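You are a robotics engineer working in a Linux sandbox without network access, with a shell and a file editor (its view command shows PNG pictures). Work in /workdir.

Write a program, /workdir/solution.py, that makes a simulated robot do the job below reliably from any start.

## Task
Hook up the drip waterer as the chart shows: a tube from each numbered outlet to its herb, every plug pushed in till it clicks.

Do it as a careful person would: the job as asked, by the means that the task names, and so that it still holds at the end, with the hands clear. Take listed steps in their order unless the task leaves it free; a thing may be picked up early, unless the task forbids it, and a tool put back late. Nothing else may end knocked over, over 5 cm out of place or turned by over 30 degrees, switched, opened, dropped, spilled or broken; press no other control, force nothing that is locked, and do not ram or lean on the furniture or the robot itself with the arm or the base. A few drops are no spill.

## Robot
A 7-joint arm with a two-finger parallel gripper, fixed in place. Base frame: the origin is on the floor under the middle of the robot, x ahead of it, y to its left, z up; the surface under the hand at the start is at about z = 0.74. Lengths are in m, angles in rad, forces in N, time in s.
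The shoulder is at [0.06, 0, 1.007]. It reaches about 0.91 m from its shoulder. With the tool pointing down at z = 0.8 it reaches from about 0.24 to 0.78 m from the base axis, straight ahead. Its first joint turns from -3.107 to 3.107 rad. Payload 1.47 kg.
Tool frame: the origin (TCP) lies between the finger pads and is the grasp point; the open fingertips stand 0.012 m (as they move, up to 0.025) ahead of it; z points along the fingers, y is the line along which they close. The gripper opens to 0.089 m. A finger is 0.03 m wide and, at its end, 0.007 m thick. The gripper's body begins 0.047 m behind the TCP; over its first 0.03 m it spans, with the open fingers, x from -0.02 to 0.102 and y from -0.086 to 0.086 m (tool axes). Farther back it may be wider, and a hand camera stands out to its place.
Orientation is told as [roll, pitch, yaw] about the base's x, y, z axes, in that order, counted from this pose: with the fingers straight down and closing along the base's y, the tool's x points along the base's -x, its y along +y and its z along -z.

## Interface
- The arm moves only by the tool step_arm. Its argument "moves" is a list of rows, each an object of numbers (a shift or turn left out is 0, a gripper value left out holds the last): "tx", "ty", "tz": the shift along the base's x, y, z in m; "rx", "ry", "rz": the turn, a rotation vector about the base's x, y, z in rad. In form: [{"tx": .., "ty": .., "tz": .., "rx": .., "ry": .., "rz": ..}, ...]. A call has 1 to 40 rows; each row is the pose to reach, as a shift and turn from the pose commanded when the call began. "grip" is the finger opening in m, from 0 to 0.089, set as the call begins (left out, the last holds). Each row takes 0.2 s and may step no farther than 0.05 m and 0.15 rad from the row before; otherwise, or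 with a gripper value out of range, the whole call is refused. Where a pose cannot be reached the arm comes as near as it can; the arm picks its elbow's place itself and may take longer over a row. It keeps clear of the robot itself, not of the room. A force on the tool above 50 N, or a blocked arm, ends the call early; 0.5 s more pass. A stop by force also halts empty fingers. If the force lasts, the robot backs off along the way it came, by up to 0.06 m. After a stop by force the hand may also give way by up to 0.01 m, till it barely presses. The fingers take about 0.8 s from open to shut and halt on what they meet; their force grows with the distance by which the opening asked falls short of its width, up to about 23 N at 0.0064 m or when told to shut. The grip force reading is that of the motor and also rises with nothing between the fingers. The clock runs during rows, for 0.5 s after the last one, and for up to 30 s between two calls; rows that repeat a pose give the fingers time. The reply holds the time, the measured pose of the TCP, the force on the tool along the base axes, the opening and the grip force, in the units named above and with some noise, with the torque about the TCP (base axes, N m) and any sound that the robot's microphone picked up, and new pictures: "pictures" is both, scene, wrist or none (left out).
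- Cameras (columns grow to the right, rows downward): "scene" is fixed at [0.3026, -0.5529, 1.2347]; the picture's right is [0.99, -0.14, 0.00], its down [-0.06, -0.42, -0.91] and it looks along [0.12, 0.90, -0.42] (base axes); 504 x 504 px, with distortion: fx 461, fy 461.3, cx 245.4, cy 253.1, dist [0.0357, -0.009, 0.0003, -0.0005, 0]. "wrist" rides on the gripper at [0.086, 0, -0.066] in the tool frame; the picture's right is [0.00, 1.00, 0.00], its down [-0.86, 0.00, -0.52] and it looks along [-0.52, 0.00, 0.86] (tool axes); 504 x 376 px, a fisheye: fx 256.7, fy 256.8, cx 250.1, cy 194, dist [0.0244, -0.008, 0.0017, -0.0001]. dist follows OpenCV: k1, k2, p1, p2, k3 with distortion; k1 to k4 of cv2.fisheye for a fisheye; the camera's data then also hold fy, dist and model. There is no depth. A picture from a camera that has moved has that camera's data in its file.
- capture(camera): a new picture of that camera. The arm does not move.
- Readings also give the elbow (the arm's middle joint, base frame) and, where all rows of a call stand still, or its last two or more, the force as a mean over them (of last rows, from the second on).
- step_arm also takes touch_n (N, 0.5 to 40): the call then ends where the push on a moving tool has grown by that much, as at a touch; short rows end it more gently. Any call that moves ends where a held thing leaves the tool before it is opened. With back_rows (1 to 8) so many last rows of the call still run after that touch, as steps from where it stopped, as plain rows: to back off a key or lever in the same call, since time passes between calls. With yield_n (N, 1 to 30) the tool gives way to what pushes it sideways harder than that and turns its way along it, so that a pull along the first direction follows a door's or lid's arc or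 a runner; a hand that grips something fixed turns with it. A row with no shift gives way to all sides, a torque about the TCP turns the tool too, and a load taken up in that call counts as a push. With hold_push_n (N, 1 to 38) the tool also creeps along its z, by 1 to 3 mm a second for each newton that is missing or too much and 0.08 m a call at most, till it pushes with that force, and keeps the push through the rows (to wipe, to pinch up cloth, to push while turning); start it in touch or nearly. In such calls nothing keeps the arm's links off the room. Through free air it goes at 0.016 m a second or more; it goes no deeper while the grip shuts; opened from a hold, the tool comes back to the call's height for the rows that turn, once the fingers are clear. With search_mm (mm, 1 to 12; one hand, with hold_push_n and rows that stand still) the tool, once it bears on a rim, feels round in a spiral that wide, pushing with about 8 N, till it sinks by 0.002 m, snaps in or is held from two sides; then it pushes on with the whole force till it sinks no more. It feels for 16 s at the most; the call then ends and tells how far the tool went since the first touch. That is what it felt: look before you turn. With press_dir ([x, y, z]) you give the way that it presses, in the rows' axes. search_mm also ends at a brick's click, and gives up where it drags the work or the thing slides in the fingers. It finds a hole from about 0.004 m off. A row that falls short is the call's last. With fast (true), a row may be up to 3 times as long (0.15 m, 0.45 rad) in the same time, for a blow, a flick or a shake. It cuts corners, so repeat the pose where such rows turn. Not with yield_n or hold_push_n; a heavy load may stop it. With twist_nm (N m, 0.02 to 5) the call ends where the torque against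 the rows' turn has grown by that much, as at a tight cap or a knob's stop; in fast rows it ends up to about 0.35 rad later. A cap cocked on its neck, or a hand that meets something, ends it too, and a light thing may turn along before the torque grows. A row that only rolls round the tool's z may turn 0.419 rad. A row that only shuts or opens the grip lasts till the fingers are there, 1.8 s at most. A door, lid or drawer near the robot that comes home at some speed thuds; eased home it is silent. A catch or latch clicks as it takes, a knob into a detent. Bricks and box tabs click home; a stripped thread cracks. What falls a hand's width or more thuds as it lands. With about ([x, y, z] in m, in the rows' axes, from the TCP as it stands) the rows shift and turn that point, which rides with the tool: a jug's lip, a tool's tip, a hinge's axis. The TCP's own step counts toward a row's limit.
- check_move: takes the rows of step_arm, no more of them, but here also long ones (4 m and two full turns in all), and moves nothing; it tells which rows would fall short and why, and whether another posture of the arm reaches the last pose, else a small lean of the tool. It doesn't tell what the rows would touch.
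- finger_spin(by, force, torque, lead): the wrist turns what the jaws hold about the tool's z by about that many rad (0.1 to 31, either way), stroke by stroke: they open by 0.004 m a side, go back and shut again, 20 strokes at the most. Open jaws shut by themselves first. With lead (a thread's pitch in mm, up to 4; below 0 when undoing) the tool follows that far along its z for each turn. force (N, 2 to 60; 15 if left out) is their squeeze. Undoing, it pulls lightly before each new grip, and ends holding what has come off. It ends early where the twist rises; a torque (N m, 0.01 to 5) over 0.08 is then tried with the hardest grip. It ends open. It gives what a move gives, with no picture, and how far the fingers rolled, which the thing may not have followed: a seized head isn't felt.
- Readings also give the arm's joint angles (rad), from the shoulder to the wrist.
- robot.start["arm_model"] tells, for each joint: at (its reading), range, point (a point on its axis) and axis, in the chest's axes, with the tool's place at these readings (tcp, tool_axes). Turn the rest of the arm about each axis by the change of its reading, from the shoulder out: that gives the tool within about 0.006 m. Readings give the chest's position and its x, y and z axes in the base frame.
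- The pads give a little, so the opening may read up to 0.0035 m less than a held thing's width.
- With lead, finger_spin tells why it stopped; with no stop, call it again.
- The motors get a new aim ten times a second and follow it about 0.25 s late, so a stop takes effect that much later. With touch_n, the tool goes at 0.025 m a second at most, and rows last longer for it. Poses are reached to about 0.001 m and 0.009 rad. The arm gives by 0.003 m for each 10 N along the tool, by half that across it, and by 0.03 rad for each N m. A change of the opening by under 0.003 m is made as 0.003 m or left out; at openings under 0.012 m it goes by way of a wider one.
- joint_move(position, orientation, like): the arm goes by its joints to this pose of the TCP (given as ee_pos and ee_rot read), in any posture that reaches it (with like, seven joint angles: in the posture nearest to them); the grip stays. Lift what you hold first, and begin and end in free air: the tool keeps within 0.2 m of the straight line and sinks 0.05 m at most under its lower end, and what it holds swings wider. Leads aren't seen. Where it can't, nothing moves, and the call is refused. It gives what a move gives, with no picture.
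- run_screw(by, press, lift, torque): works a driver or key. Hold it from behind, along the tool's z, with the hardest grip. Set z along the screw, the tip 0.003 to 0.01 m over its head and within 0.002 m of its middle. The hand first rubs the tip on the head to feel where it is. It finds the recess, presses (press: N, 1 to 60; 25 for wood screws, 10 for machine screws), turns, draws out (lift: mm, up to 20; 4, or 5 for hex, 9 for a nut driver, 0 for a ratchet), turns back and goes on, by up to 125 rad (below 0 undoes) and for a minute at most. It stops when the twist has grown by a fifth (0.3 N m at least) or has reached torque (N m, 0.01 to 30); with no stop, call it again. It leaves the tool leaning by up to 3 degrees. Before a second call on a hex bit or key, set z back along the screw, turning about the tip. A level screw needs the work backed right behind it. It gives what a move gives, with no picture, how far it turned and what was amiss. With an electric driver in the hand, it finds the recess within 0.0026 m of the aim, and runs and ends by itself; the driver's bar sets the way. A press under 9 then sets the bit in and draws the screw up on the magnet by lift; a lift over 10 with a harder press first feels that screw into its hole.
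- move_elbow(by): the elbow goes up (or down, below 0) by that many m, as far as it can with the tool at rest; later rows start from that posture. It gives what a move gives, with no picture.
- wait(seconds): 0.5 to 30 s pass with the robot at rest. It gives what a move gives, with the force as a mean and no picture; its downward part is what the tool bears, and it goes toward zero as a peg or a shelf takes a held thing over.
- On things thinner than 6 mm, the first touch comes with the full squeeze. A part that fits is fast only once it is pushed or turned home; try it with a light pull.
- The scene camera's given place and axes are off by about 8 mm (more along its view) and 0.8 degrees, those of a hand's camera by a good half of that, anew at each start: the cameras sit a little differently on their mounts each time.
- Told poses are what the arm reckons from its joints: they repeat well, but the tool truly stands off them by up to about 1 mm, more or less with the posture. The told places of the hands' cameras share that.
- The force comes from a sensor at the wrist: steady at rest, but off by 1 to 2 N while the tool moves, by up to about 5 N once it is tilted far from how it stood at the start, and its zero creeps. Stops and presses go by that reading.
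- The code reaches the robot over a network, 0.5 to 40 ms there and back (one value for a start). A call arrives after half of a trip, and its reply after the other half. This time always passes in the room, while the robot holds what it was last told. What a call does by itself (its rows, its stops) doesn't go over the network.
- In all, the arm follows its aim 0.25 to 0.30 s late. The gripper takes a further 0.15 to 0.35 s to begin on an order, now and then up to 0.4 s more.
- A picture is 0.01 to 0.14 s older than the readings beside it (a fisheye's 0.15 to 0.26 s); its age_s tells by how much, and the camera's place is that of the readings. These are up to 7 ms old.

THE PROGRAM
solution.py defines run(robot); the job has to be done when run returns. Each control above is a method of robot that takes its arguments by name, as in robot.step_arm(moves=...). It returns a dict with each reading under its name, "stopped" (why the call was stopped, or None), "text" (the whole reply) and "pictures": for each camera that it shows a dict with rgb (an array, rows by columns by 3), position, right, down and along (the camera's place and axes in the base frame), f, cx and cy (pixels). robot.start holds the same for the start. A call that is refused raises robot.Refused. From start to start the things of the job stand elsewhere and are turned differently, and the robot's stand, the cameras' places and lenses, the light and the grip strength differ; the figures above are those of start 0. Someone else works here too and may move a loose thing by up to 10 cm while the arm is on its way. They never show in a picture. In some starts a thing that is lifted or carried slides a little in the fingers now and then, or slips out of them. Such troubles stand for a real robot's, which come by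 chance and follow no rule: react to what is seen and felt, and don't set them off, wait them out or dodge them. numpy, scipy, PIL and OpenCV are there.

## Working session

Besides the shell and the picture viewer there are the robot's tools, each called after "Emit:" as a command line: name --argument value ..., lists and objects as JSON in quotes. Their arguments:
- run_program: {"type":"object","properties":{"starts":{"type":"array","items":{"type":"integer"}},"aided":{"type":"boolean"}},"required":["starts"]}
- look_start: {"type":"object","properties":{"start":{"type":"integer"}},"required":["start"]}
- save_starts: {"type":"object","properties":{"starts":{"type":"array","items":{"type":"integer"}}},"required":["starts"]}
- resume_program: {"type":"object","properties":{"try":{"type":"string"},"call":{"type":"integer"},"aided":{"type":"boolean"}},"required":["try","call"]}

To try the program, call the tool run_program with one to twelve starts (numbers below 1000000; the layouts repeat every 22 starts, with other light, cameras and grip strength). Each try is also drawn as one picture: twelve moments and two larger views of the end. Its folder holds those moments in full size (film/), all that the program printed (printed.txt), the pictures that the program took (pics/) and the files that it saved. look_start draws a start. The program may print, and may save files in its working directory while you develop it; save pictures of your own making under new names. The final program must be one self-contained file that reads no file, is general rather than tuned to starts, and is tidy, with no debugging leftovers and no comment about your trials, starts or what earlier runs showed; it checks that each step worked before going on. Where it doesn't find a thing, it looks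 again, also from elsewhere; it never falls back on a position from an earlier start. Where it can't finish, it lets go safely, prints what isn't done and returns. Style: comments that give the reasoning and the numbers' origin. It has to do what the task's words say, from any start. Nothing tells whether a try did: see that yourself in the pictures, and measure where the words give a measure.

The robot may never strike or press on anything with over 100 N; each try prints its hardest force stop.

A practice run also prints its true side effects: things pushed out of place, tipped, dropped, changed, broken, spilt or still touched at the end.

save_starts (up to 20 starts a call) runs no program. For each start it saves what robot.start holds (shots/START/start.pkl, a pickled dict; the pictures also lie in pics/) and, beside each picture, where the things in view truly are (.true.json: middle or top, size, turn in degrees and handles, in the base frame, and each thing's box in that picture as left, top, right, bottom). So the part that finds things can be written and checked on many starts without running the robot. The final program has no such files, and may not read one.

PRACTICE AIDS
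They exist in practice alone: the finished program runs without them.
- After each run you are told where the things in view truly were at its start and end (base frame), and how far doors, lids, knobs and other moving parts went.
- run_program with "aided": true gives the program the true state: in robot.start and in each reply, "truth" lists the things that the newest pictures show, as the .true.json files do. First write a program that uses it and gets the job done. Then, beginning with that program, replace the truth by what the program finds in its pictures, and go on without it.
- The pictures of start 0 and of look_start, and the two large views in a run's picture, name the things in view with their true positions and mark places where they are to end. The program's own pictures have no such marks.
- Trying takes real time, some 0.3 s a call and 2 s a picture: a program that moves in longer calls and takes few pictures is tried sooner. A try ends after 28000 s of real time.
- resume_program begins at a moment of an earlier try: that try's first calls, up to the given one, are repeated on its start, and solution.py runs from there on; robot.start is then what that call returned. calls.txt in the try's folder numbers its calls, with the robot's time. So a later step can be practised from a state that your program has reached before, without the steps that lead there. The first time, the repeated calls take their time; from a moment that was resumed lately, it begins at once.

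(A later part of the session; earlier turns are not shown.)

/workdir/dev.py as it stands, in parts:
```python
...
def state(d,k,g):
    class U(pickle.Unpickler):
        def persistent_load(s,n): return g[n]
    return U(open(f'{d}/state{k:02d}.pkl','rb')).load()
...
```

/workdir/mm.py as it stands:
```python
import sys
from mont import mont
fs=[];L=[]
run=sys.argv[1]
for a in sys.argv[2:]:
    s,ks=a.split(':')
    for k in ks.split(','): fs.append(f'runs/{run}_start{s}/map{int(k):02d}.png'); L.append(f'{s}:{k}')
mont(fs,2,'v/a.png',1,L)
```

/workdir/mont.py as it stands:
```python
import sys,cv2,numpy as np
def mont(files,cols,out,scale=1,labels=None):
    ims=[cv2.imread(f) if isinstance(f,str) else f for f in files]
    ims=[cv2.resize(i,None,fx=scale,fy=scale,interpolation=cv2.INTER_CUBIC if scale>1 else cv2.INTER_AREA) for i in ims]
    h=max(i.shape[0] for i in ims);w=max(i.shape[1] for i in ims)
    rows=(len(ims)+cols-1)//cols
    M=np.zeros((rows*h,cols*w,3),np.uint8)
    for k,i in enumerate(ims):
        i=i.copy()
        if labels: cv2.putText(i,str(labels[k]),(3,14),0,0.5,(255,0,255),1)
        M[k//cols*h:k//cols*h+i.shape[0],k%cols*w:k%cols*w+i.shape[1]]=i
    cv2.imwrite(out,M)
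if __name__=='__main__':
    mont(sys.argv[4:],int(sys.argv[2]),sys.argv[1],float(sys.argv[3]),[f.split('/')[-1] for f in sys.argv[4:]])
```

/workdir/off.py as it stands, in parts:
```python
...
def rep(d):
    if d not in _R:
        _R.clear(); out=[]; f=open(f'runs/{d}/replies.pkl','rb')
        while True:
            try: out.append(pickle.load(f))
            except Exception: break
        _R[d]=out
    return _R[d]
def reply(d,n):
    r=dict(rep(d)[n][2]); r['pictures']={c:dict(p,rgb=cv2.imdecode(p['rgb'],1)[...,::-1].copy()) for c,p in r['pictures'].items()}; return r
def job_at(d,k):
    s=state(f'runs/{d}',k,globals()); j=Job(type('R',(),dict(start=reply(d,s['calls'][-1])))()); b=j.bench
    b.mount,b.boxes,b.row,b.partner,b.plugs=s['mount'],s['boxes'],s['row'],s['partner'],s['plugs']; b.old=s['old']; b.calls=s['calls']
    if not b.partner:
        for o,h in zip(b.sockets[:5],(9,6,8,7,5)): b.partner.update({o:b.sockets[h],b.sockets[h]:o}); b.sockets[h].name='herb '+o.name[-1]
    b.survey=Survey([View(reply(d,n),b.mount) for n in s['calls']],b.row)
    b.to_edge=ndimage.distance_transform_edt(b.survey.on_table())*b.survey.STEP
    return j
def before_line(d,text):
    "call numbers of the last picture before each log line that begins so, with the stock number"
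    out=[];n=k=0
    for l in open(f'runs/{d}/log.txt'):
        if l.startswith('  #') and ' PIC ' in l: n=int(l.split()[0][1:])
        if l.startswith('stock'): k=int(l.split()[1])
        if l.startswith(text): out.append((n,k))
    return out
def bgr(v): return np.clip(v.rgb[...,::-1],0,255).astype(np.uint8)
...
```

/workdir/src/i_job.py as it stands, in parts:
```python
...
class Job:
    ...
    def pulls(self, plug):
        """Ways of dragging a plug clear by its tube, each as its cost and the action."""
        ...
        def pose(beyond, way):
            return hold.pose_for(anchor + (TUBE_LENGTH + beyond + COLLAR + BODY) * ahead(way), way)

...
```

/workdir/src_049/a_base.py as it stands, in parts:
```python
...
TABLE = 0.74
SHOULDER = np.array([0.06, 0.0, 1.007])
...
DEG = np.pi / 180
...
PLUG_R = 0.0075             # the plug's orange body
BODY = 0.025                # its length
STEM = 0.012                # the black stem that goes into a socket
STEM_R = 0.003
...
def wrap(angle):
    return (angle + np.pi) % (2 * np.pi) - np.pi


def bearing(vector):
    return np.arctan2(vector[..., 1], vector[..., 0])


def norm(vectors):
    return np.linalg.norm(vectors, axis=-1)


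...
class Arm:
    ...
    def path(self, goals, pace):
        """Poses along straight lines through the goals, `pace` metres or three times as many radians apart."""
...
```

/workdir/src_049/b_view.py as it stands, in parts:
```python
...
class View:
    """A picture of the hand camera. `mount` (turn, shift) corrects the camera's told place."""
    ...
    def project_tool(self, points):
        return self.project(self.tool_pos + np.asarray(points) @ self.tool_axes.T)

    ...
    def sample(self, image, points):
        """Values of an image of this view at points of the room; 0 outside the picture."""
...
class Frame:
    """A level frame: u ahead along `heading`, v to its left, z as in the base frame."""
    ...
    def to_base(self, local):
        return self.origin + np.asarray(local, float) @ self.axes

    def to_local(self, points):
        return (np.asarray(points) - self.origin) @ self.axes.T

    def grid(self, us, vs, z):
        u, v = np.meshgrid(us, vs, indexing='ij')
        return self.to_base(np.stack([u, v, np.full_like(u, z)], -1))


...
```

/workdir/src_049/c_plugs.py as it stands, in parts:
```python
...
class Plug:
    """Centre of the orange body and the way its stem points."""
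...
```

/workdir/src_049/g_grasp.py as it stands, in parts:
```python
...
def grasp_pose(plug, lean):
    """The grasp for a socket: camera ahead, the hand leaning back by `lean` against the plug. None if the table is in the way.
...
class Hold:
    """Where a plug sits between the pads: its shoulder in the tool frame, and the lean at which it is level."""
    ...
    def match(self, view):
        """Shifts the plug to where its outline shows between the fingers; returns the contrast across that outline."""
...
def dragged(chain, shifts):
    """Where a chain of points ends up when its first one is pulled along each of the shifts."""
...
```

View /workdir/v/a.png

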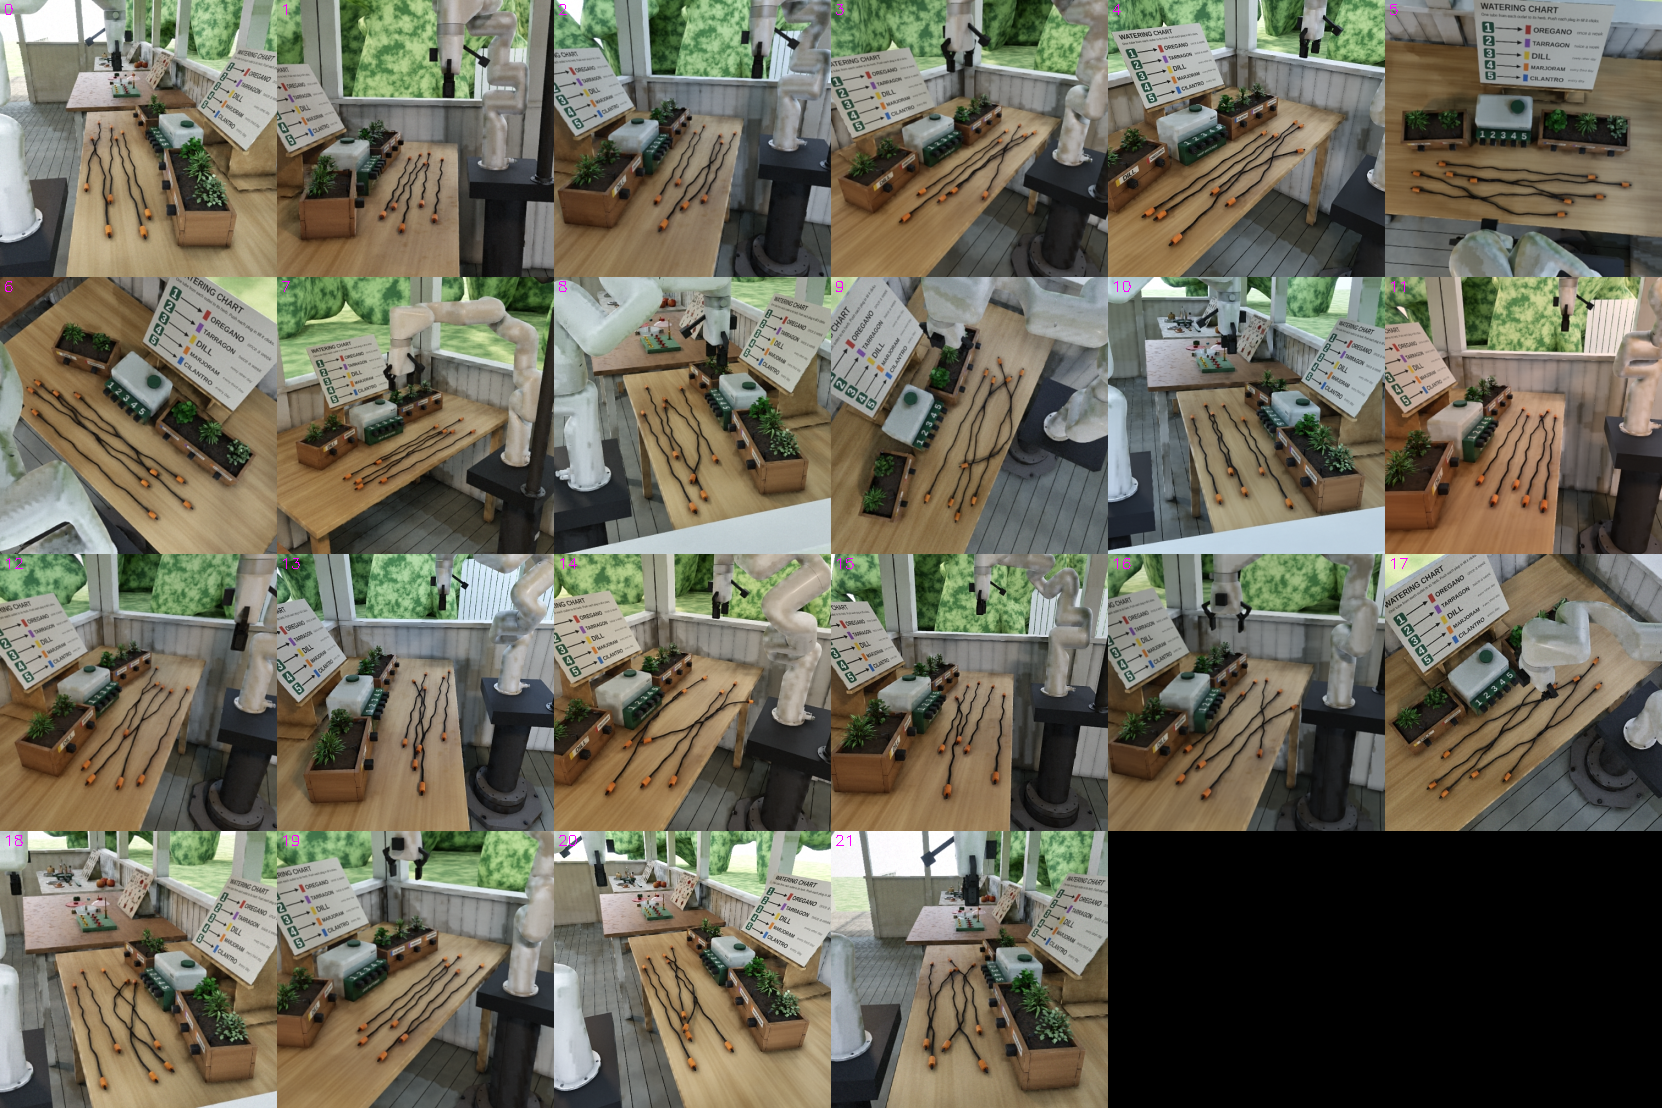

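```bash
cd /workdir && cat > t34.py <<'EOF'
from off import *
seen={}
for d in sorted(glob.glob('runs/0[345]*_start*'),reverse=True):
    s=int(d.split('start')[1])%22
    if s in seen or not os.path.exists(d+'/state01.pkl') or not os.path.exists(d+'/state05.pkl'): continue
    try: j=job_at(d[5:],2)
    except Exception as e: continue
    seen[s]=1; b=j.bench
    vs=np.arange(0.8,-1.1,-0.005); G=b.row.grid([-0.1,-0.12,-0.14],vs,TABLE)
    w=np.array([v.sample(v.warmth*v.seen,G).mean(0) for v in b.survey.views]).sum(0)/np.maximum(np.array([v.sample(v.seen,G).mean(0) for v in b.survey.views]).sum(0),.01)
    n=np.array([v.sample(v.seen,G).mean(0) for v in b.survey.views]).sum(0)
    ok=ndimage.uniform_filter1d(w,5)>0.35
    lo=np.argmax(~ok&(vs<-0.5)); hi=np.nonzero(~ok&(vs>0.42))[0]
    print(s,d[5:],'right end %.2f (seen %.1f)'%(vs[lo],n[lo+3]),'left %.2f'%(vs[hi.max()] if len(hi) else 9),'base',b.row.to_local(SHOULDER)[:2],'long box',b.row.to_local(b.boxes[1].frame.origin)[:2],flush=True)
EOF
python t34.py 2>&1 | tail -24
```

```text
20 050_start86 right end -0.72 (seen 2.7) left 0.59 base [-0.505 -0.389] long box [ 0.002 -0.297]
19 050_start85 right end -0.71 (seen 2.0) left 0.59 base [-0.447 -0.296] long box [-0.013 -0.303]
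18 050_start84 right end -0.72 (seen 2.0) left 0.58 base [-0.476 -0.32 ] long box [ 0.008 -0.309]
16 050_start82 right end -0.70 (seen 2.0) left 0.60 base [-0.394 -0.293] long box [ 0.039 -0.304]
1 050_start67 right end -0.69 (seen 2.0) left 0.61 base [-0.407 -0.287] long box [-0.009 -0.285]
6 050_start50 right end -0.70 (seen 2.3) left 0.60 base [-0.446 -0.279] long box [-0.002 -0.318]
5 050_start49 right end -0.70 (seen 2.3) left 0.60 base [-0.496 -0.325] long box [-0.019 -0.301]
14 050_start36 right end -0.71 (seen 3.0) left 0.60 base [-0.486 -0.233] long box [ 0.021 -0.314]
21 038_start65 right end -0.71 (seen 2.0) left 0.59 base [-0.406 -0.316] long box [-0.003 -0.319]
17 038_start61 right end -0.70 (seen 2.0) left 0.61 base [-0.432 -0.332] long box [ 0.024 -0.308]
15 038_start59 right end -0.72 (seen 2.0) left 0.59 base [-0.471 -0.401] long box [ 0.018 -0.304]
10 038_start54 right end -0.72 (seen 2.0) left 0.59 base [-0.5   -0.277] long box [-0.001 -0.318]
9 038_start53 right end -0.70 (seen 2.0) left 0.60 base [-0.456 -0.224] long box [-0.022 -0.308]
8 038_start52 right end -0.72 (seen 2.0) left 0.58 base [-0.457 -0.285] long box [-0.003 -0.309]
7 038_start51 right end -0.70 (seen 2.0) left 0.61 base [-0.527 -0.225] long box [ 0.034 -0.306]
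4 038_start48 right end -0.70 (seen 2.0) left 0.61 base [-0.551 -0.258] long box [-0.003 -0.304]
3 037_start47 right end -0.71 (seen 2.0) left 0.60 base [-0.408 -0.307] long box [-0.021 -0.305]
2 037_start46 right end -0.70 (seen 2.0) left 0.61 base [-0.45  -0.287] long box [ 0.003 -0.296]
0 037_start44 right end -0.71 (seen 2.0) left 0.59 base [-0.421 -0.356] long box [-0.016 -0.311]
```

```bash
cd /workdir && cat > t35.py <<'EOF'
from off import *
import re
E=[]
for d in sorted(glob.glob('runs/0[2345]*_start*')):
    if not os.path.exists(d+'/state02.pkl'): continue
    txt=open(d+'/log.txt').read()
    for seg in re.split(r'\n(?=stock )',txt)[1:]:
        k=int(seg.split()[1])
        m=re.search(r'\nby tube \[([^\]]*)\]',seg); t=re.search(r'\ntube at \[([^\]]*)\]',seg); nx=re.search(r'== next [^\[]*\[([^\]]*)\]',seg)
        if not(m and t and nx) or 'SETBACK' in seg or 'hooked' in seg or not os.path.exists(f'{d}/state{k+1:02d}.pkl'): continue
        try: a,b=state(d,k,globals()),state(d,k+1,globals())
        except Exception: continue
        row=a['row']; f=lambda x:np.array(x.group(1).split(),float)
        plug=min(a['plugs'],key=lambda p:norm(row.to_local(p.centre)-f(nx)))
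        if plug.hidden or plug.mate.hidden or plug.tube is None: continue
        after=seg[seg.index('\ngrip '):] if '\ngrip ' in seg else ''
        before=seg[:seg.index('\ngrip ')] if after else ''
        P=lambda s:[np.array(x.split(','),float) for x in re.findall(r't\d+/\d+ \[([^\]]*)\]',s)]
        if not after or "'grip'" not in after: continue
        p0=P(before)[-1]; p1=P(after[:after.index("'grip'")])[-1]
        shift=(p1-p0)*[1,1,0]; st=int(np.argmin(norm(plug.tube-row.to_base(f(t)))))
        # the same tube afterwards: plugs that have no unmoved twin
        others=[p for p in a['plugs'] if p not in (plug,plug.mate)]
        new=list(b['plugs'])
        C=np.array([[norm(p.centre-q.centre) for q in new] for p in others]); idx=linear_sum_assignment(C)[1]
        rest=[q for i,q in enumerate(new) if i not in idx]
        if len(rest)!=2 or any(q.hidden for q in rest) : continue
        q=min(rest,key=lambda q:norm(q.centre-plug.centre-shift)-(0 if not q.socket else -9)); qm=[x for x in rest if x is not q][0]
        E.append(dict(d=d[5:],k=k,st=st,shift=shift,tube=plug.tube,centre=plug.centre,rear=plug.rear,heading=plug.heading,seated=bool(plug.mate.socket),mate=plug.mate.centre,mh=plug.mate.heading,new=q.centre,nh=q.heading,newmate=qm.centre,row=(row.origin,row.heading),newtube=q.tube))
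pickle.dump(E,open('v/pulls.pkl','wb')); print(len(E),sum(e['seated'] for e in E))
for e in E:
    k=e['st']; T=e['tube']; w=bearing(T[k+2]-T[k-2]); F=Frame([0,0,0],w)
    ch=dragged(np.r_[T[k:0:-2],[e['rear'],e['centre']]],e['shift'][None])[0]
    L=lambda x:(F.to_local(np.r_[x[:2],0])[:2]*1000).round().astype(int)
    print(e['d'][:3],e['d'][9:],e['k'],'S' if e['seated'] else 'L','st',k,'sh',L(e['shift']),'plug',L(e['new']-e['centre']),'chain',L(ch[-1]-e['centre'][:2]),'turn %d'%(wrap(e['nh']-e['heading'])/DEG),'' if e['seated'] else L(e['newmate']-e['mate']))
EOF
python t35.py 2>&1 | tail -90
```

```text
6 5
050 36 10 S st 23 sh [ 81 140] plug [ 79 -12] chain [ 58 -71] turn -20 
050 49 9 L st 10 sh [ 88 102] plug [ 86 133] chain [117  44] turn -26 [74 36]
050 50 17 S st 10 sh [39 -4] plug [28 11] chain [31  6] turn -3 
050 67 9 S st 12 sh [138 -32] plug [134 -59] chain [140 -10] turn 18 
050 84 13 S st 10 sh [  11 -100] plug [  18 -102] chain [68 -8] turn 0 
050 86 11 S st 3 sh [ 19 -60] plug [ 27 -68] chain [ 41 -18] turn 4 
```

```bash
cd /workdir && grep -c '^by tube' runs/0[234]*/log.txt | grep -v ':0' | tr '\n' ' ' | sed 's/runs.//g; s/.log.txt//g; s/_start/:/g'; echo; grep -h -A14 '^by tube' runs/038_start50/log.txt | cut -c1-100 | head -16; python - <<'EOF'
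import re
s=open('/workdir/t35.py').read()
s=s.replace("m=re.search(r'\\nby tube \\[([^\\]]*)\\]',seg);","m=1;").replace("except Exception: continue","except Exception as e: print(d,repr(e)); continue").replace(" or 'hooked' in seg","")
open('/workdir/t35.py','w').write(s)
EOF
python t35.py 2>&1 | tail -90
```

```text
021:22:1 021:41:2 026:22:1 026:24:2 026:26:1 029:38:2 037:44:1 037:46:1 037:47:1 037:58:6 037:60:1 038:49:3 038:50:3 038:65:1 045:86:3 048:86:1 
by tube [-0.185 -0.162  0.743] [-0.0743  0.1043  0.    ] 0.7648 0.0 0.0203
  #376 step n6 {'grip': 0.020316630646198673}  t1277/2598 [0.3136, 0.1313, 0.8952] F [-0.9, 0.3, -0.
  #377 step n6   t1279/2600 [0.3151, 0.1311, 0.7776] F [-0.9, 0.3, -0.4] o 0.0199 j [0.4, -0.2, 0.1,
  #378 step n11 {'touch_n': 3}  t1281/2605 [0.3139, 0.1316, 0.7653] F [-0.9, 0.4, -0.1] o 0.0199 j [
touch [-0.2  0.4 -0.5] True
  #379 step n1 {'grip': 0.0}  t1283/2608 [0.3139, 0.1316, 0.7653] F [-1.2, 0.2, -0.2] o 0.0049 j [0.
grip 0.0049
  #380 step n3 {'touch_n': 8}  t1284/2614 [0.3144, 0.1318, 0.7856] F [-1.2, 0.6, -0.7] o 0.0049 j [0
  #381 step n7 {'touch_n': 5}  t1290/2644 [0.2403, 0.2241, 0.7859] F [0.4, 0.3, -0.3] o 0.0049 j [0.
  #382 step n2   t1291/2647 [0.2489, 0.2117, 0.7857] F [-1.0, 0.6, -0.9] o 0.0049 j [0.6, -0.2, 0.3,
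  #383 step n1 {'touch_n': 5}  t1292/2651 [0.2489, 0.2115, 0.7759] F [-1.2, 0.5, -0.5] o 0.0049 j [0
  #384 step n4 {'touch_n': 3}  t1293/2655 [0.2492, 0.2116, 0.7684] F [-1.0, 0.3, -0.4] o 0.0049 j [0
  #385 step n1 {'grip': 0.014}  t1294/2659 [0.2494, 0.2115, 0.7685] F [-0.2, 0.3, -0.1] o 0.0136 j [
  #386 step n7   t1296/2664 [0.249, 0.2105, 0.969] F [3.3, 0.1, -4.0] o 0.0136 j [0.6, -0.7, 0.2, 2.
  #387 wait n0 {'seconds': 3}  t1300/2673 [0.2493, 0.2107, 0.9693] F [2.9, 0.5, -4.0] o 0.0136 j [0.
--
7 5
050 36 1 L st 8 sh [ 191 -134] plug [ 189 -137] chain [202 -86] turn 0 [-2 14]
050 36 10 S st 23 sh [ 81 140] plug [ 79 -12] chain [ 58 -71] turn -20 
050 49 9 L st 10 sh [ 88 102] plug [ 86 133] chain [117  44] turn -26 [74 36]
050 50 17 S st 10 sh [39 -4] plug [28 11] chain [31  6] turn -3 
050 67 9 S st 12 sh [138 -32] plug [134 -59] chain [140 -10] turn 18 
050 84 13 S st 10 sh [  11 -100] plug [  18 -102] chain [68 -8] turn 0 
050 86 11 S st 3 sh [ 19 -60] plug [ 27 -68] chain [ 41 -18] turn 4 
```

```bash
cd /workdir && python - <<'EOF'
s=open('/workdir/t35.py').read()
s=s.replace("t=re.search(r'\\ntube at \\[([^\\]]*)\\]',seg)","t=re.search(r'\\ntube at \\[([^\\]]*)\\]',seg) or re.search(r'\\nby tube \\[([^\\]]*)\\]',seg)")
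open('/workdir/t35.py','w').write(s)
EOF
python t35.py 2>&1 | tail -40; python mm.py 050 36:5,6,7,8,11,12,13
```

```text
22 13
026 22 4 L st 5 sh [91 57] plug [92 56] chain [99 26] turn 0 [78  0]
026 24 2 L st 15 sh [ 15 181] plug [  2 132] chain [118  18] turn 13 [-75   1]
026 26 10 L st 3 sh [ 39 -17] plug [ 38 -16] chain [41 -3] turn 3 [26 16]
029 38 9 L st 52 sh [-18 -86] plug [ 29 -34] chain [ 27 -43] turn 0 [-21 -28]
029 38 10 L st 31 sh [242 121] plug [238 109] chain [262  27] turn -45 [184 -41]
037 44 9 S st 5 sh [ 81 -19] plug [ 79 -19] chain [80 -2] turn 0 
037 46 6 L st 6 sh [ -2 108] plug [  4 208] chain [51 58] turn -85 [-23  82]
037 47 11 S st 6 sh [111  17] plug [ 56 113] chain [110   2] turn -79 
037 60 6 L st 3 sh [214  80] plug [213  83] chain [217  64] turn -5 [206  -9]
038 49 10 S st 6 sh [60 80] plug [58 82] chain [83 24] turn -16 
038 49 13 S st 16 sh [ 96 -15] plug [ 93 -18] chain [ 93 -22] turn 16 
038 50 11 S st 11 sh [98 30] plug [97 27] chain [96  4] turn 5 
038 50 12 S st 7 sh [ 67 -47] plug [ 64 -29] chain [75 -3] turn 17 
038 50 13 S st 6 sh [ 65 -46] plug [ 63 -17] chain [73 -7] turn 0 
038 65 8 S st 17 sh [65 37] plug [59 41] chain [ 68 -15] turn 9 
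050 36 1 L st 8 sh [ 191 -134] plug [ 189 -137] chain [202 -86] turn 0 [-2 14]
050 36 10 S st 23 sh [ 81 140] plug [ 79 -12] chain [ 58 -71] turn -20 
050 49 9 L st 10 sh [ 88 102] plug [ 86 133] chain [117  44] turn -26 [74 36]
050 50 17 S st 10 sh [39 -4] plug [28 11] chain [31  6] turn -3 
050 67 9 S st 12 sh [138 -32] plug [134 -59] chain [140 -10] turn 18 
050 84 13 S st 10 sh [  11 -100] plug [  18 -102] chain [68 -8] turn 0 
050 86 11 S st 3 sh [ 19 -60] plug [ 27 -68] chain [ 41 -18] turn 4 
```

View /workdir/v/a.png

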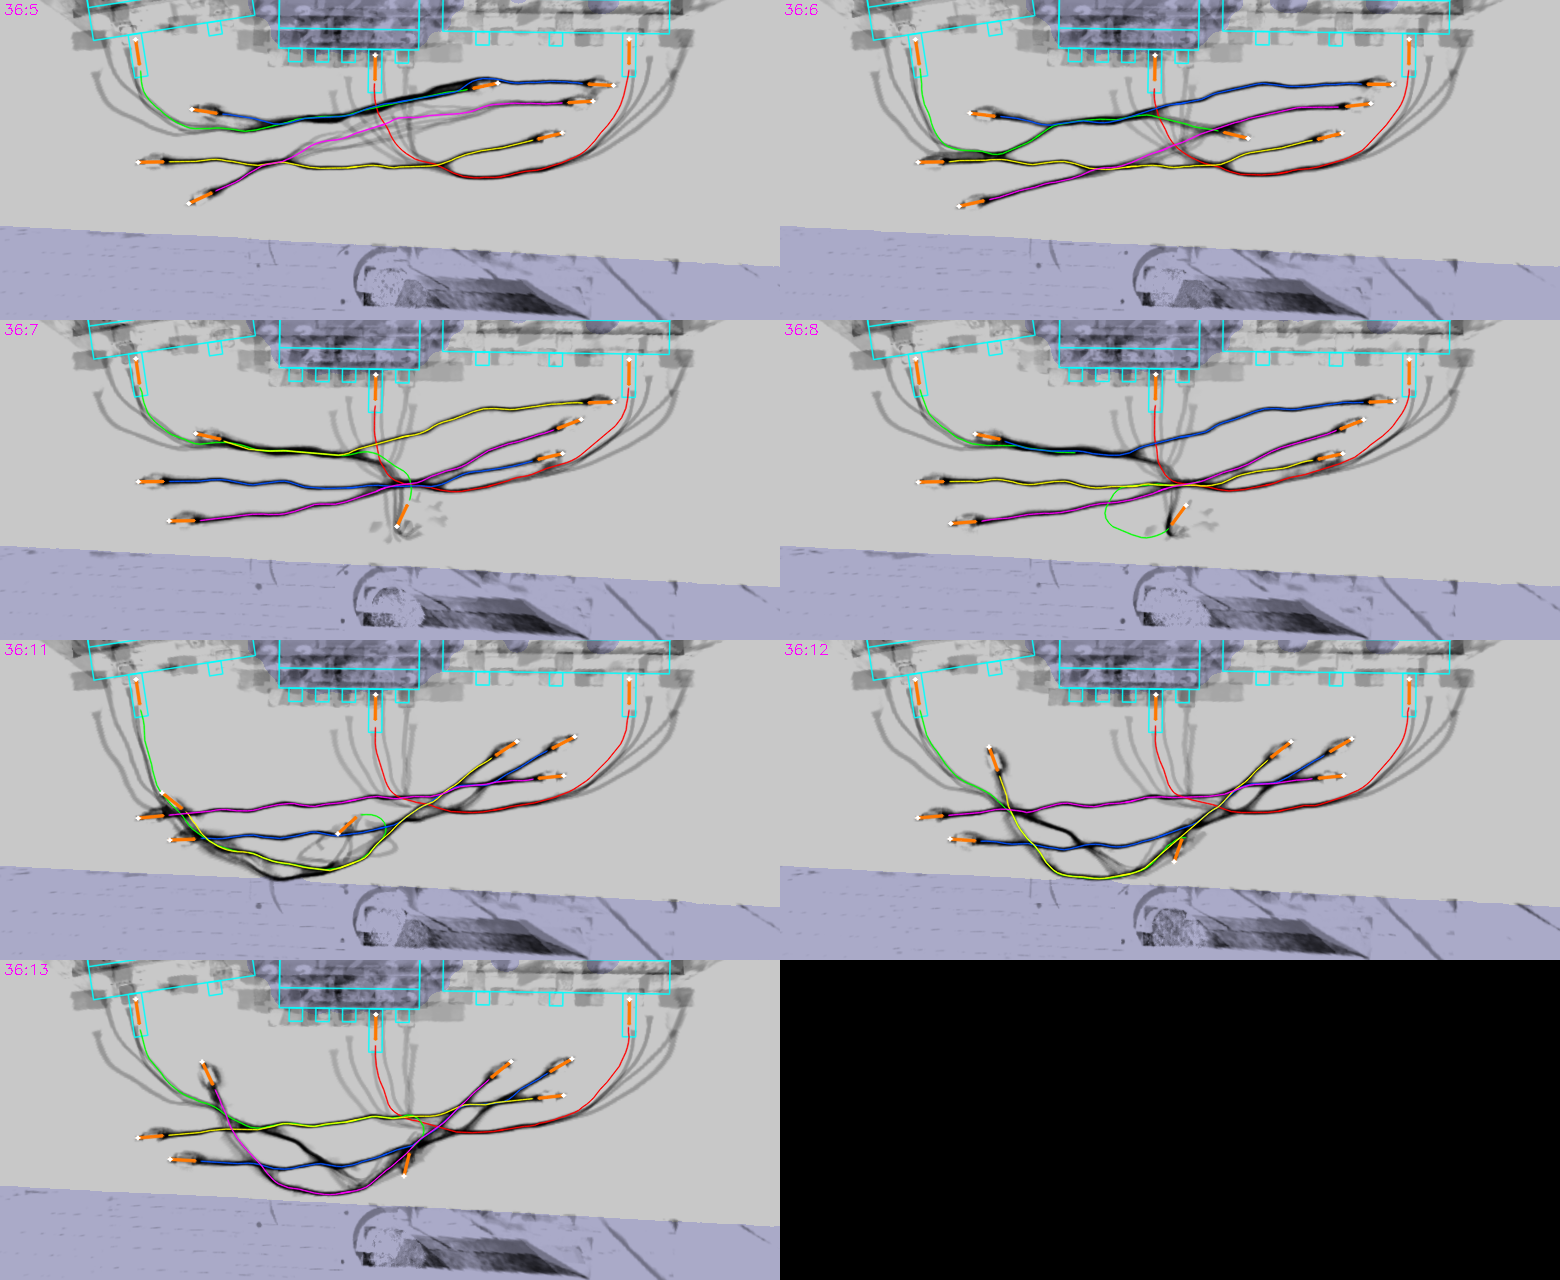

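```bash
cd /workdir && for k in 5 6 7 11 12; do awk -v k=$k '/^stock/{on=($2==k)} on' runs/050_start36/log.txt | grep -v '^  #\|^rearr' | cut -c1-110 | awk '/^twist/{n++; if(n>2&&n%6) next} {printf "%s | ", $0}' | cut -c1-1100; echo; done
```

```text
stock 5 views 6 hid 0 [(43, 320, 'SS'), (30, 174, 'S'), (29, 91, ''), (30, 204, ''), (57, 91, '')] boxes [[-4, | == next outlet 3 [-0.04  -0.204  0.746] -78 1.0 | close 0.89 [-1.2  0.6 -0.9] z 5.6 turn 0 pitch -3 | touch [0.1 0.5 0.3] False | grip 0.0147 | by top [-0.0713  0.046   0.    ] -18 | touch [0.4 0.1 4.2] True | SETBACK a plug could not be gripped anew | 

stock 6 views 6 hid 0 [(46, 287, 'SS'), (41, 219, 'S'), (33, 242, ''), (28, 242, ''), (39, 219, '')] boxes [[- | == next outlet 3 [-0.113 -0.16   0.751] -104 1.0 | close 0.88 [-1.2  1.3  2.1] z 13.5 turn 2 pitch -4 | touch [-0.   0.5  0.8] False | grip 0.0147 | by top [-0.0943 -0.0102  0.    ] -23 | touch [0.  0.  0.6] True | grip 0.0147 | in hand 0.19 0.6 2.0 | in hand 0.19 0.6 -1.8 | cube 0.23 [ 0.5 -0.7] | cube 0.52 [-0.   0.1] | felt 2.5 | enter [-7.6  0.  -0.1] [-10.1  -2.8   3.7] | twist [-7.5 -0.  -0.4] [-5.  -0.7  0.1] None | twist [-7.5 -0.1 -0.5] [-8.3 -0.9  0.3] None | twist [-7.  -0.1 -1.2] [-9.5 -0.1  0.4] None | twist [-5.7  0.  -1.6] [-13.2  -0.4  -0.2] None | twist [-2.2 -0.1 -3.1] [-13.    0.8  -1.3] None | SETBACK a plug did not click into outlet 3 | 

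stock 7 views 6 hid 0 [(54, 256, 'SS'), (97, 138, 'S'), (46, 149, ''), (40, 153, ''), (55, 138, '')] boxes [[- | == next outlet 3 [-0.2   -0.086  0.779] 154 0.5 | close 0.87 [ -0.5   1.6 -14. ] z 24.9 turn 13 pitch 4 | free 0.011 False lean 14 stretch 0.31 | close 0.86 [ 0.3 -0.  -0.1] z 24.8 turn -0 pitch -3 | touch [-0.1 -0.1  0.8] False | grip 0.0144 | by top [-0.0245  0.0264  0.    ] -5 | SETBACK a plug could not be gripped anew | 

stock 11 views 6 hid 0 [(51, 253, 'SS'), (94, 64, 'S'), (39, 29, ''), (45, 29, ''), (31, 29, '')] boxes [[-4,  | == next outlet 3 [-0.186 -0.005  0.758] 132 1.0 | close 0.57 [ 1.3  2.3 -6.5] z 11.1 turn 11 pitch -2 | touch [-0.1 -0.8 -0.3] False | grip 0.0147 | by top [-0.0445 -0.0918  0.    ] 29 | touch [0.2 0.  0.4] True | grip 0.0048 | SETBACK a plug could not be gripped anew | 

stock 12 views 6 hid 0 [(51, 236, 'SS'), (94, 127, 'S'), (36, 70, ''), (38, 45, ''), (30, 45, '')] boxes [[-4, | == next outlet 3 [-0.222 -0.079  0.749] 161 1.0 | close 0.84 [0.9 1.9 3.3] z 12.1 turn 2 pitch -27 | touch [ 0.3  0.3 -0.1] False | grip 0.0144 | by top [-0.0114 -0.0383  0.    ] 13 | SETBACK a plug could not be gripped anew | 
```

```bash
cd /workdir && cat > t36.py <<'EOF'
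from off import *
d='050_start36'
L=before_line(d,'in hand'); print(L)
ns=[n for n,k in L if k==6]
R=rep(d); ns+= [n for n in range(ns[-1]+1,ns[-1]+40) if R[n][2]['pictures']][:2]
ims=[cv2.resize(reply(d,n)['pictures']['wrist']['rgb'][150:376,130:370,::-1],None,fx=1.7,fy=1.7,interpolation=cv2.INTER_CUBIC) for n in ns]
cv2.imwrite('v/a.png',np.hstack(ims)); print(ns)
EOF
python t36.py; awk '/^stock/{on=($2==6)} on' runs/050_start36/log.txt | sed -n '/^by top/,/^enter/p' | sed 's/ j \[[^]]*\]//' | cut -c1-125; awk '/^stock/{on=($2==7)} on' runs/050_start36/log.txt | sed -n '/^by top/,/^SETB/p' | sed 's/ j \[[^]]*\]//' | cut -c1-125;  awk '/^stock/{on=($2==12)} on' runs/050_start36/log.txt | sed -n '/^by top/,/^SETB/p' | sed 's/ j \[[^]]*\]//' | cut -c1-125
```

```text
[(56, 2), (105, 3), (106, 3), (140, 4), (209, 6), (211, 6)]
[209, 211, 212, 246]
by top [-0.0943 -0.0102  0.    ] -23
  #201 step n2 {'touch_n': 5}  t597/1027 [0.4277, 0.0951, 0.7958] F [0.0, -0.3, -0.2] o 0.0147  
  #202 step n9 {'touch_n': 4}  t601/1048 [0.3344, 0.0803, 0.7957] F [0.0, -0.4, 0.0] o 0.0147  
  #203 step n2 {'touch_n': 5}  t602/1053 [0.3348, 0.0805, 0.7806] F [0.3, -0.5, 0.5] o 0.0147  
  #204 step n5 {'touch_n': 3}  t604/1063 [0.3346, 0.0802, 0.7735] F [0.3, -0.3, 0.3] o 0.0147  stopped in row 5: the force on
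  #205 step n1 {'grip': 0.019000000000000003}  t606/1066 [0.3346, 0.0802, 0.7735] F [0.0, -0.3, 0.1] o 0.0182  
  #206 step n6 {'touch_n': 5}  t607/1071 [0.3414, 0.0909, 0.7711] F [0.1, -0.6, 0.3] o 0.0182  
  #207 step n6 {'touch_n': 3}  t609/1075 [0.3414, 0.0902, 0.7678] F [0.2, -0.4, 0.2] o 0.0182  stopped in row 5: the force on
touch [0.  0.  0.6] True
  #208 step n1 {'grip': 0.0}  t610/1078 [0.3415, 0.0903, 0.7678] F [0.5, -0.5, 0.1] o 0.0147  
grip 0.0147
  #209 step n5  PIC t611/1086 [0.3415, 0.0898, 0.7877] F [0.1, -0.4, -0.1] o 0.0147  
in hand 0.19 0.6 2.0
  #210 step n20 {'touch_n': 5}  t620/1127 [0.358, 0.2279, 0.8648] F [0.3, -1.1, -0.3] o 0.0147  
  #211 step n9 {'touch_n': 5} PIC t626/1156 [0.4429, 0.2541, 0.8645] F [-0.2, -0.6, 0.3] o 0.0147  
in hand 0.19 0.6 -1.8
cube 0.23 [ 0.5 -0.7]
  #212 step n5 {'touch_n': 6} PIC t629/1168 [0.4828, 0.2542, 0.8445] F [-0.1, -0.6, 0.2] o 0.0147  
cube 0.52 [-0.   0.1]
  #213 step n6 {'touch_n': 4}  t631/1173 [0.4948, 0.2533, 0.8444] F [-0.1, -0.8, 0.2] o 0.0147  
  #214 step n34 {'touch_n': 1}  t634/1183 [0.4949, 0.2529, 0.8386] F [-0.1, -0.7, 0.4] o 0.0147  stopped in row 14: the force
felt 2.5
  #215 step n9   t636/1193 [0.4881, 0.2546, 0.8245] F [0.0, -0.7, 0.6] o 0.0147  
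  #216 step n34 {'about': [0.02510605717071986, 0.0008469966611933961, -0.02240383179213982]}  t644/1221 [0.4962, 0.2543, 0.8
enter [-7.6  0.  -0.1] [-10.1  -2.8   3.7]
by top [-0.0245  0.0264  0.    ] -5
  #276 step n1 {'touch_n': 5}  t896/1981 [0.3375, 0.1637, 0.7961] F [0.1, -0.3, -0.1] o 0.0144  
  #277 step n2 {'touch_n': 4}  t898/1990 [0.3115, 0.1889, 0.7963] F [1.3, -0.5, 0.0] o 0.0144  
  #278 step n2 {'touch_n': 5}  t899/1995 [0.3118, 0.1886, 0.7799] F [1.2, -0.3, 0.5] o 0.0144  
  #279 step n4 {'touch_n': 3}  t900/2003 [0.312, 0.1892, 0.778] F [1.3, -0.6, 1.7] o 0.0144  stopped in row 4: the force on t
  #280 step n1 {'grip': 0.019000000000000003}  t901/2009 [0.3111, 0.1885, 0.777] F [0.1, -0.2, 0.2] o 0.0189  
  #281 step n5 {'touch_n': 5}  t903/2019 [0.3236, 0.1867, 0.773] F [0.1, -0.8, 2.8] o 0.0189  stopped in row 5: the force on 
SETBACK a plug could not be gripped anew
by top [-0.0114 -0.0383  0.    ] 13
  #413 step n3 {'touch_n': 5}  t1211/2457 [0.2996, 0.1743, 0.7963] F [0.8, -0.1, -0.1] o 0.0144  
  #414 step n4 {'touch_n': 4}  t1213/2463 [0.2891, 0.1313, 0.7965] F [0.6, 0.3, 0.0] o 0.0144  
  #415 step n2 {'touch_n': 5}  t1214/2468 [0.2891, 0.1312, 0.7796] F [0.5, 0.2, -0.2] o 0.0144  
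  #416 step n5 {'touch_n': 3}  t1216/2472 [0.2889, 0.1313, 0.7747] F [0.8, 0.4, 0.3] o 0.0144  stopped in row 5: the force on
  #417 step n1 {'grip': 0.019000000000000003}  t1217/2474 [0.289, 0.1313, 0.7747] F [0.7, 0.1, 0.3] o 0.0192  
  #418 step n5 {'touch_n': 5}  t1218/2479 [0.3012, 0.1327, 0.7745] F [0.9, 0.4, 0.2] o 0.0192  stopped in row 4: the force on
SETBACK a plug could not be gripped anew
```

View /workdir/v/a.png

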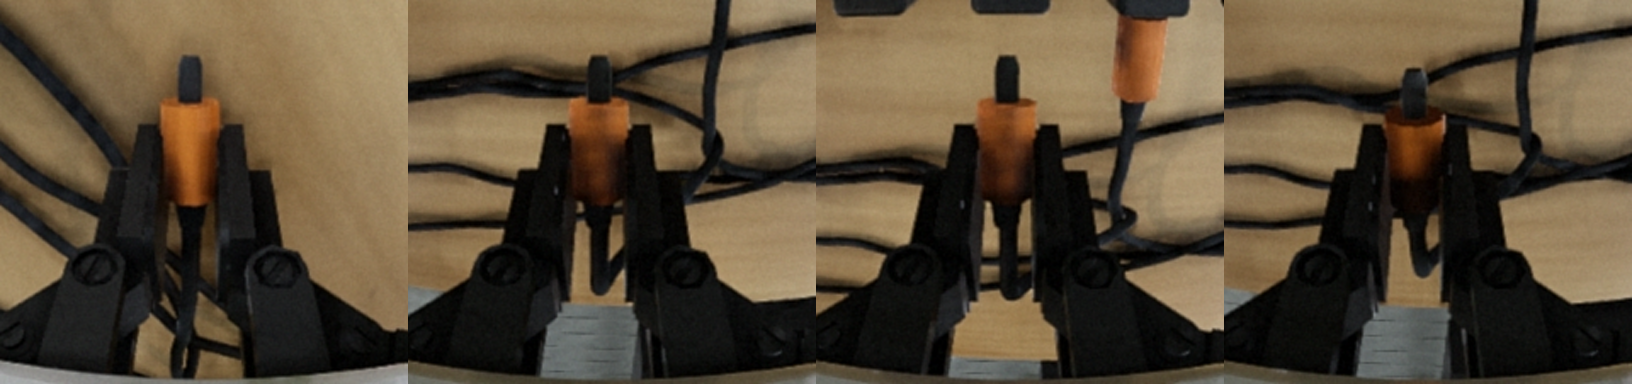

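```bash
cd /workdir && grep '^in hand' runs/050_start36/log.txt | tr '\n' ';'; echo; for r in 67 82 86 49 50 84 85; do grep '^in hand' runs/050_start$r/log.txt | awk '{printf "%s/%s ",$3,$5}'; echo; done; cat > t37.py <<'EOF'
from off import *
d='050_start36'; j=job_at(d,6); b=j.bench
ims=[]
for n in (106,140,209,211):
    v=View(reply(d,n),b.mount); a=Arm(type('R',(),dict(start=reply(d,n)))())
    lean=a.pose.lean
    p=Plug([0.4,0,TABLE+PLUG_R],0.0); h=Hold(grasp_pose(p,lean),p)
    im=cv2.resize(bgr(v),None,fx=5,fy=5,interpolation=cv2.INTER_CUBIC)
    def dr(c):
        for al,r in((0,PLUG_R),(STEM,STEM_R),(-BODY,PLUG_R)):
            t=np.linspace(0,6.3,40)[:,None]; up=np.cross(h.axis,[0,1,0])
            P=h.shoulder+al*h.axis+r*(np.cos(t)*[0,1,0]+np.sin(t)*up)
            cv2.polylines(im,[((v.project_tool(P)+.5)*5).astype(np.int32)],False,c,1,16)
    dr((255,255,0)); c=h.match(v); dr((0,255,0)); print(n,lean/DEG,c,v.wood)
    ims.append(im[160*5:290*5,205*5:280*5])
cv2.imwrite('v/a.png',np.hstack(ims))
EOF
python t37.py
```

```text
in hand 0.38 -3.0 0.0;in hand 0.31 0.3 0.4;in hand 0.67 -0.9 -0.6;in hand 0.7 -0.0 0.0;in hand 0.19 0.6 2.0;in hand 0.19 0.6 -1.8;
0.77/-0.2 0.39/-1.4 0.67/1.0 0.62/-0.6 0.3/-0.4 0.72/0.2 0.31/-1.8 0.65/1.8 0.65/-0.2 0.65/-0.6 0.7/-0.2 0.33/-2.0 0.51/1.2 0.24/-1.0 0.66/0.8 
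0.47/-0.2 0.63/-0.4 0.67/-0.2 
0.69/0.0 0.24/1.8 0.64/-1.6 0.51/0.0 0.3/-1.4 0.65/1.8 0.31/-1.4 0.58/1.6 0.58/0.2 0.66/0.0 0.66/0.2 0.67/0.0 0.63/0.2 
0.44/0.2 0.35/-1.4 0.58/1.4 0.46/0.2 0.37/-1.4 0.37/-1.6 0.44/1.6 0.46/-1.6 0.84/1.4 0.63/0.0 
0.58/-0.2 0.33/0.2 0.58/-0.6 0.52/0.4 0.2/-1.4 0.38/1.4 0.29/-1.6 0.5/2.0 0.59/-0.4 0.5/-0.2 0.18/0.0 0.16/0.4 0.56/-0.2 0.56/-0.4 0.53/0.4 
0.82/0.0 0.45/2.0 0.55/-2.0 0.55/-0.2 0.43/1.6 0.79/-1.6 0.84/0.4 0.74/0.0 0.74/0.2 0.76/0.0 0.77/-0.2 0.77/0.0 
0.53/0.8 0.72/0.0 0.43/0.8 0.68/0.2 0.68/-0.2 0.65/0.2 0.63/-0.4 0.28/0.8 0.65/-0.4 0.73/0.0 0.69/0.6 
    in hand 0.66 -0.6 -0.2
106 13.865578642165922 0.65840846 [165. 139. 103.]
    in hand 0.69 0.3 0.0
140 14.11455635056733 0.68938595 [147. 117.  79.]
    in hand 0.19 0.9 2.0
209 10.084062132854976 0.18884927 [154. 130.  94.]
    in hand 0.19 1.5 0.2
211 9.797655158817053 0.18528736 [145. 121.  88.]
```

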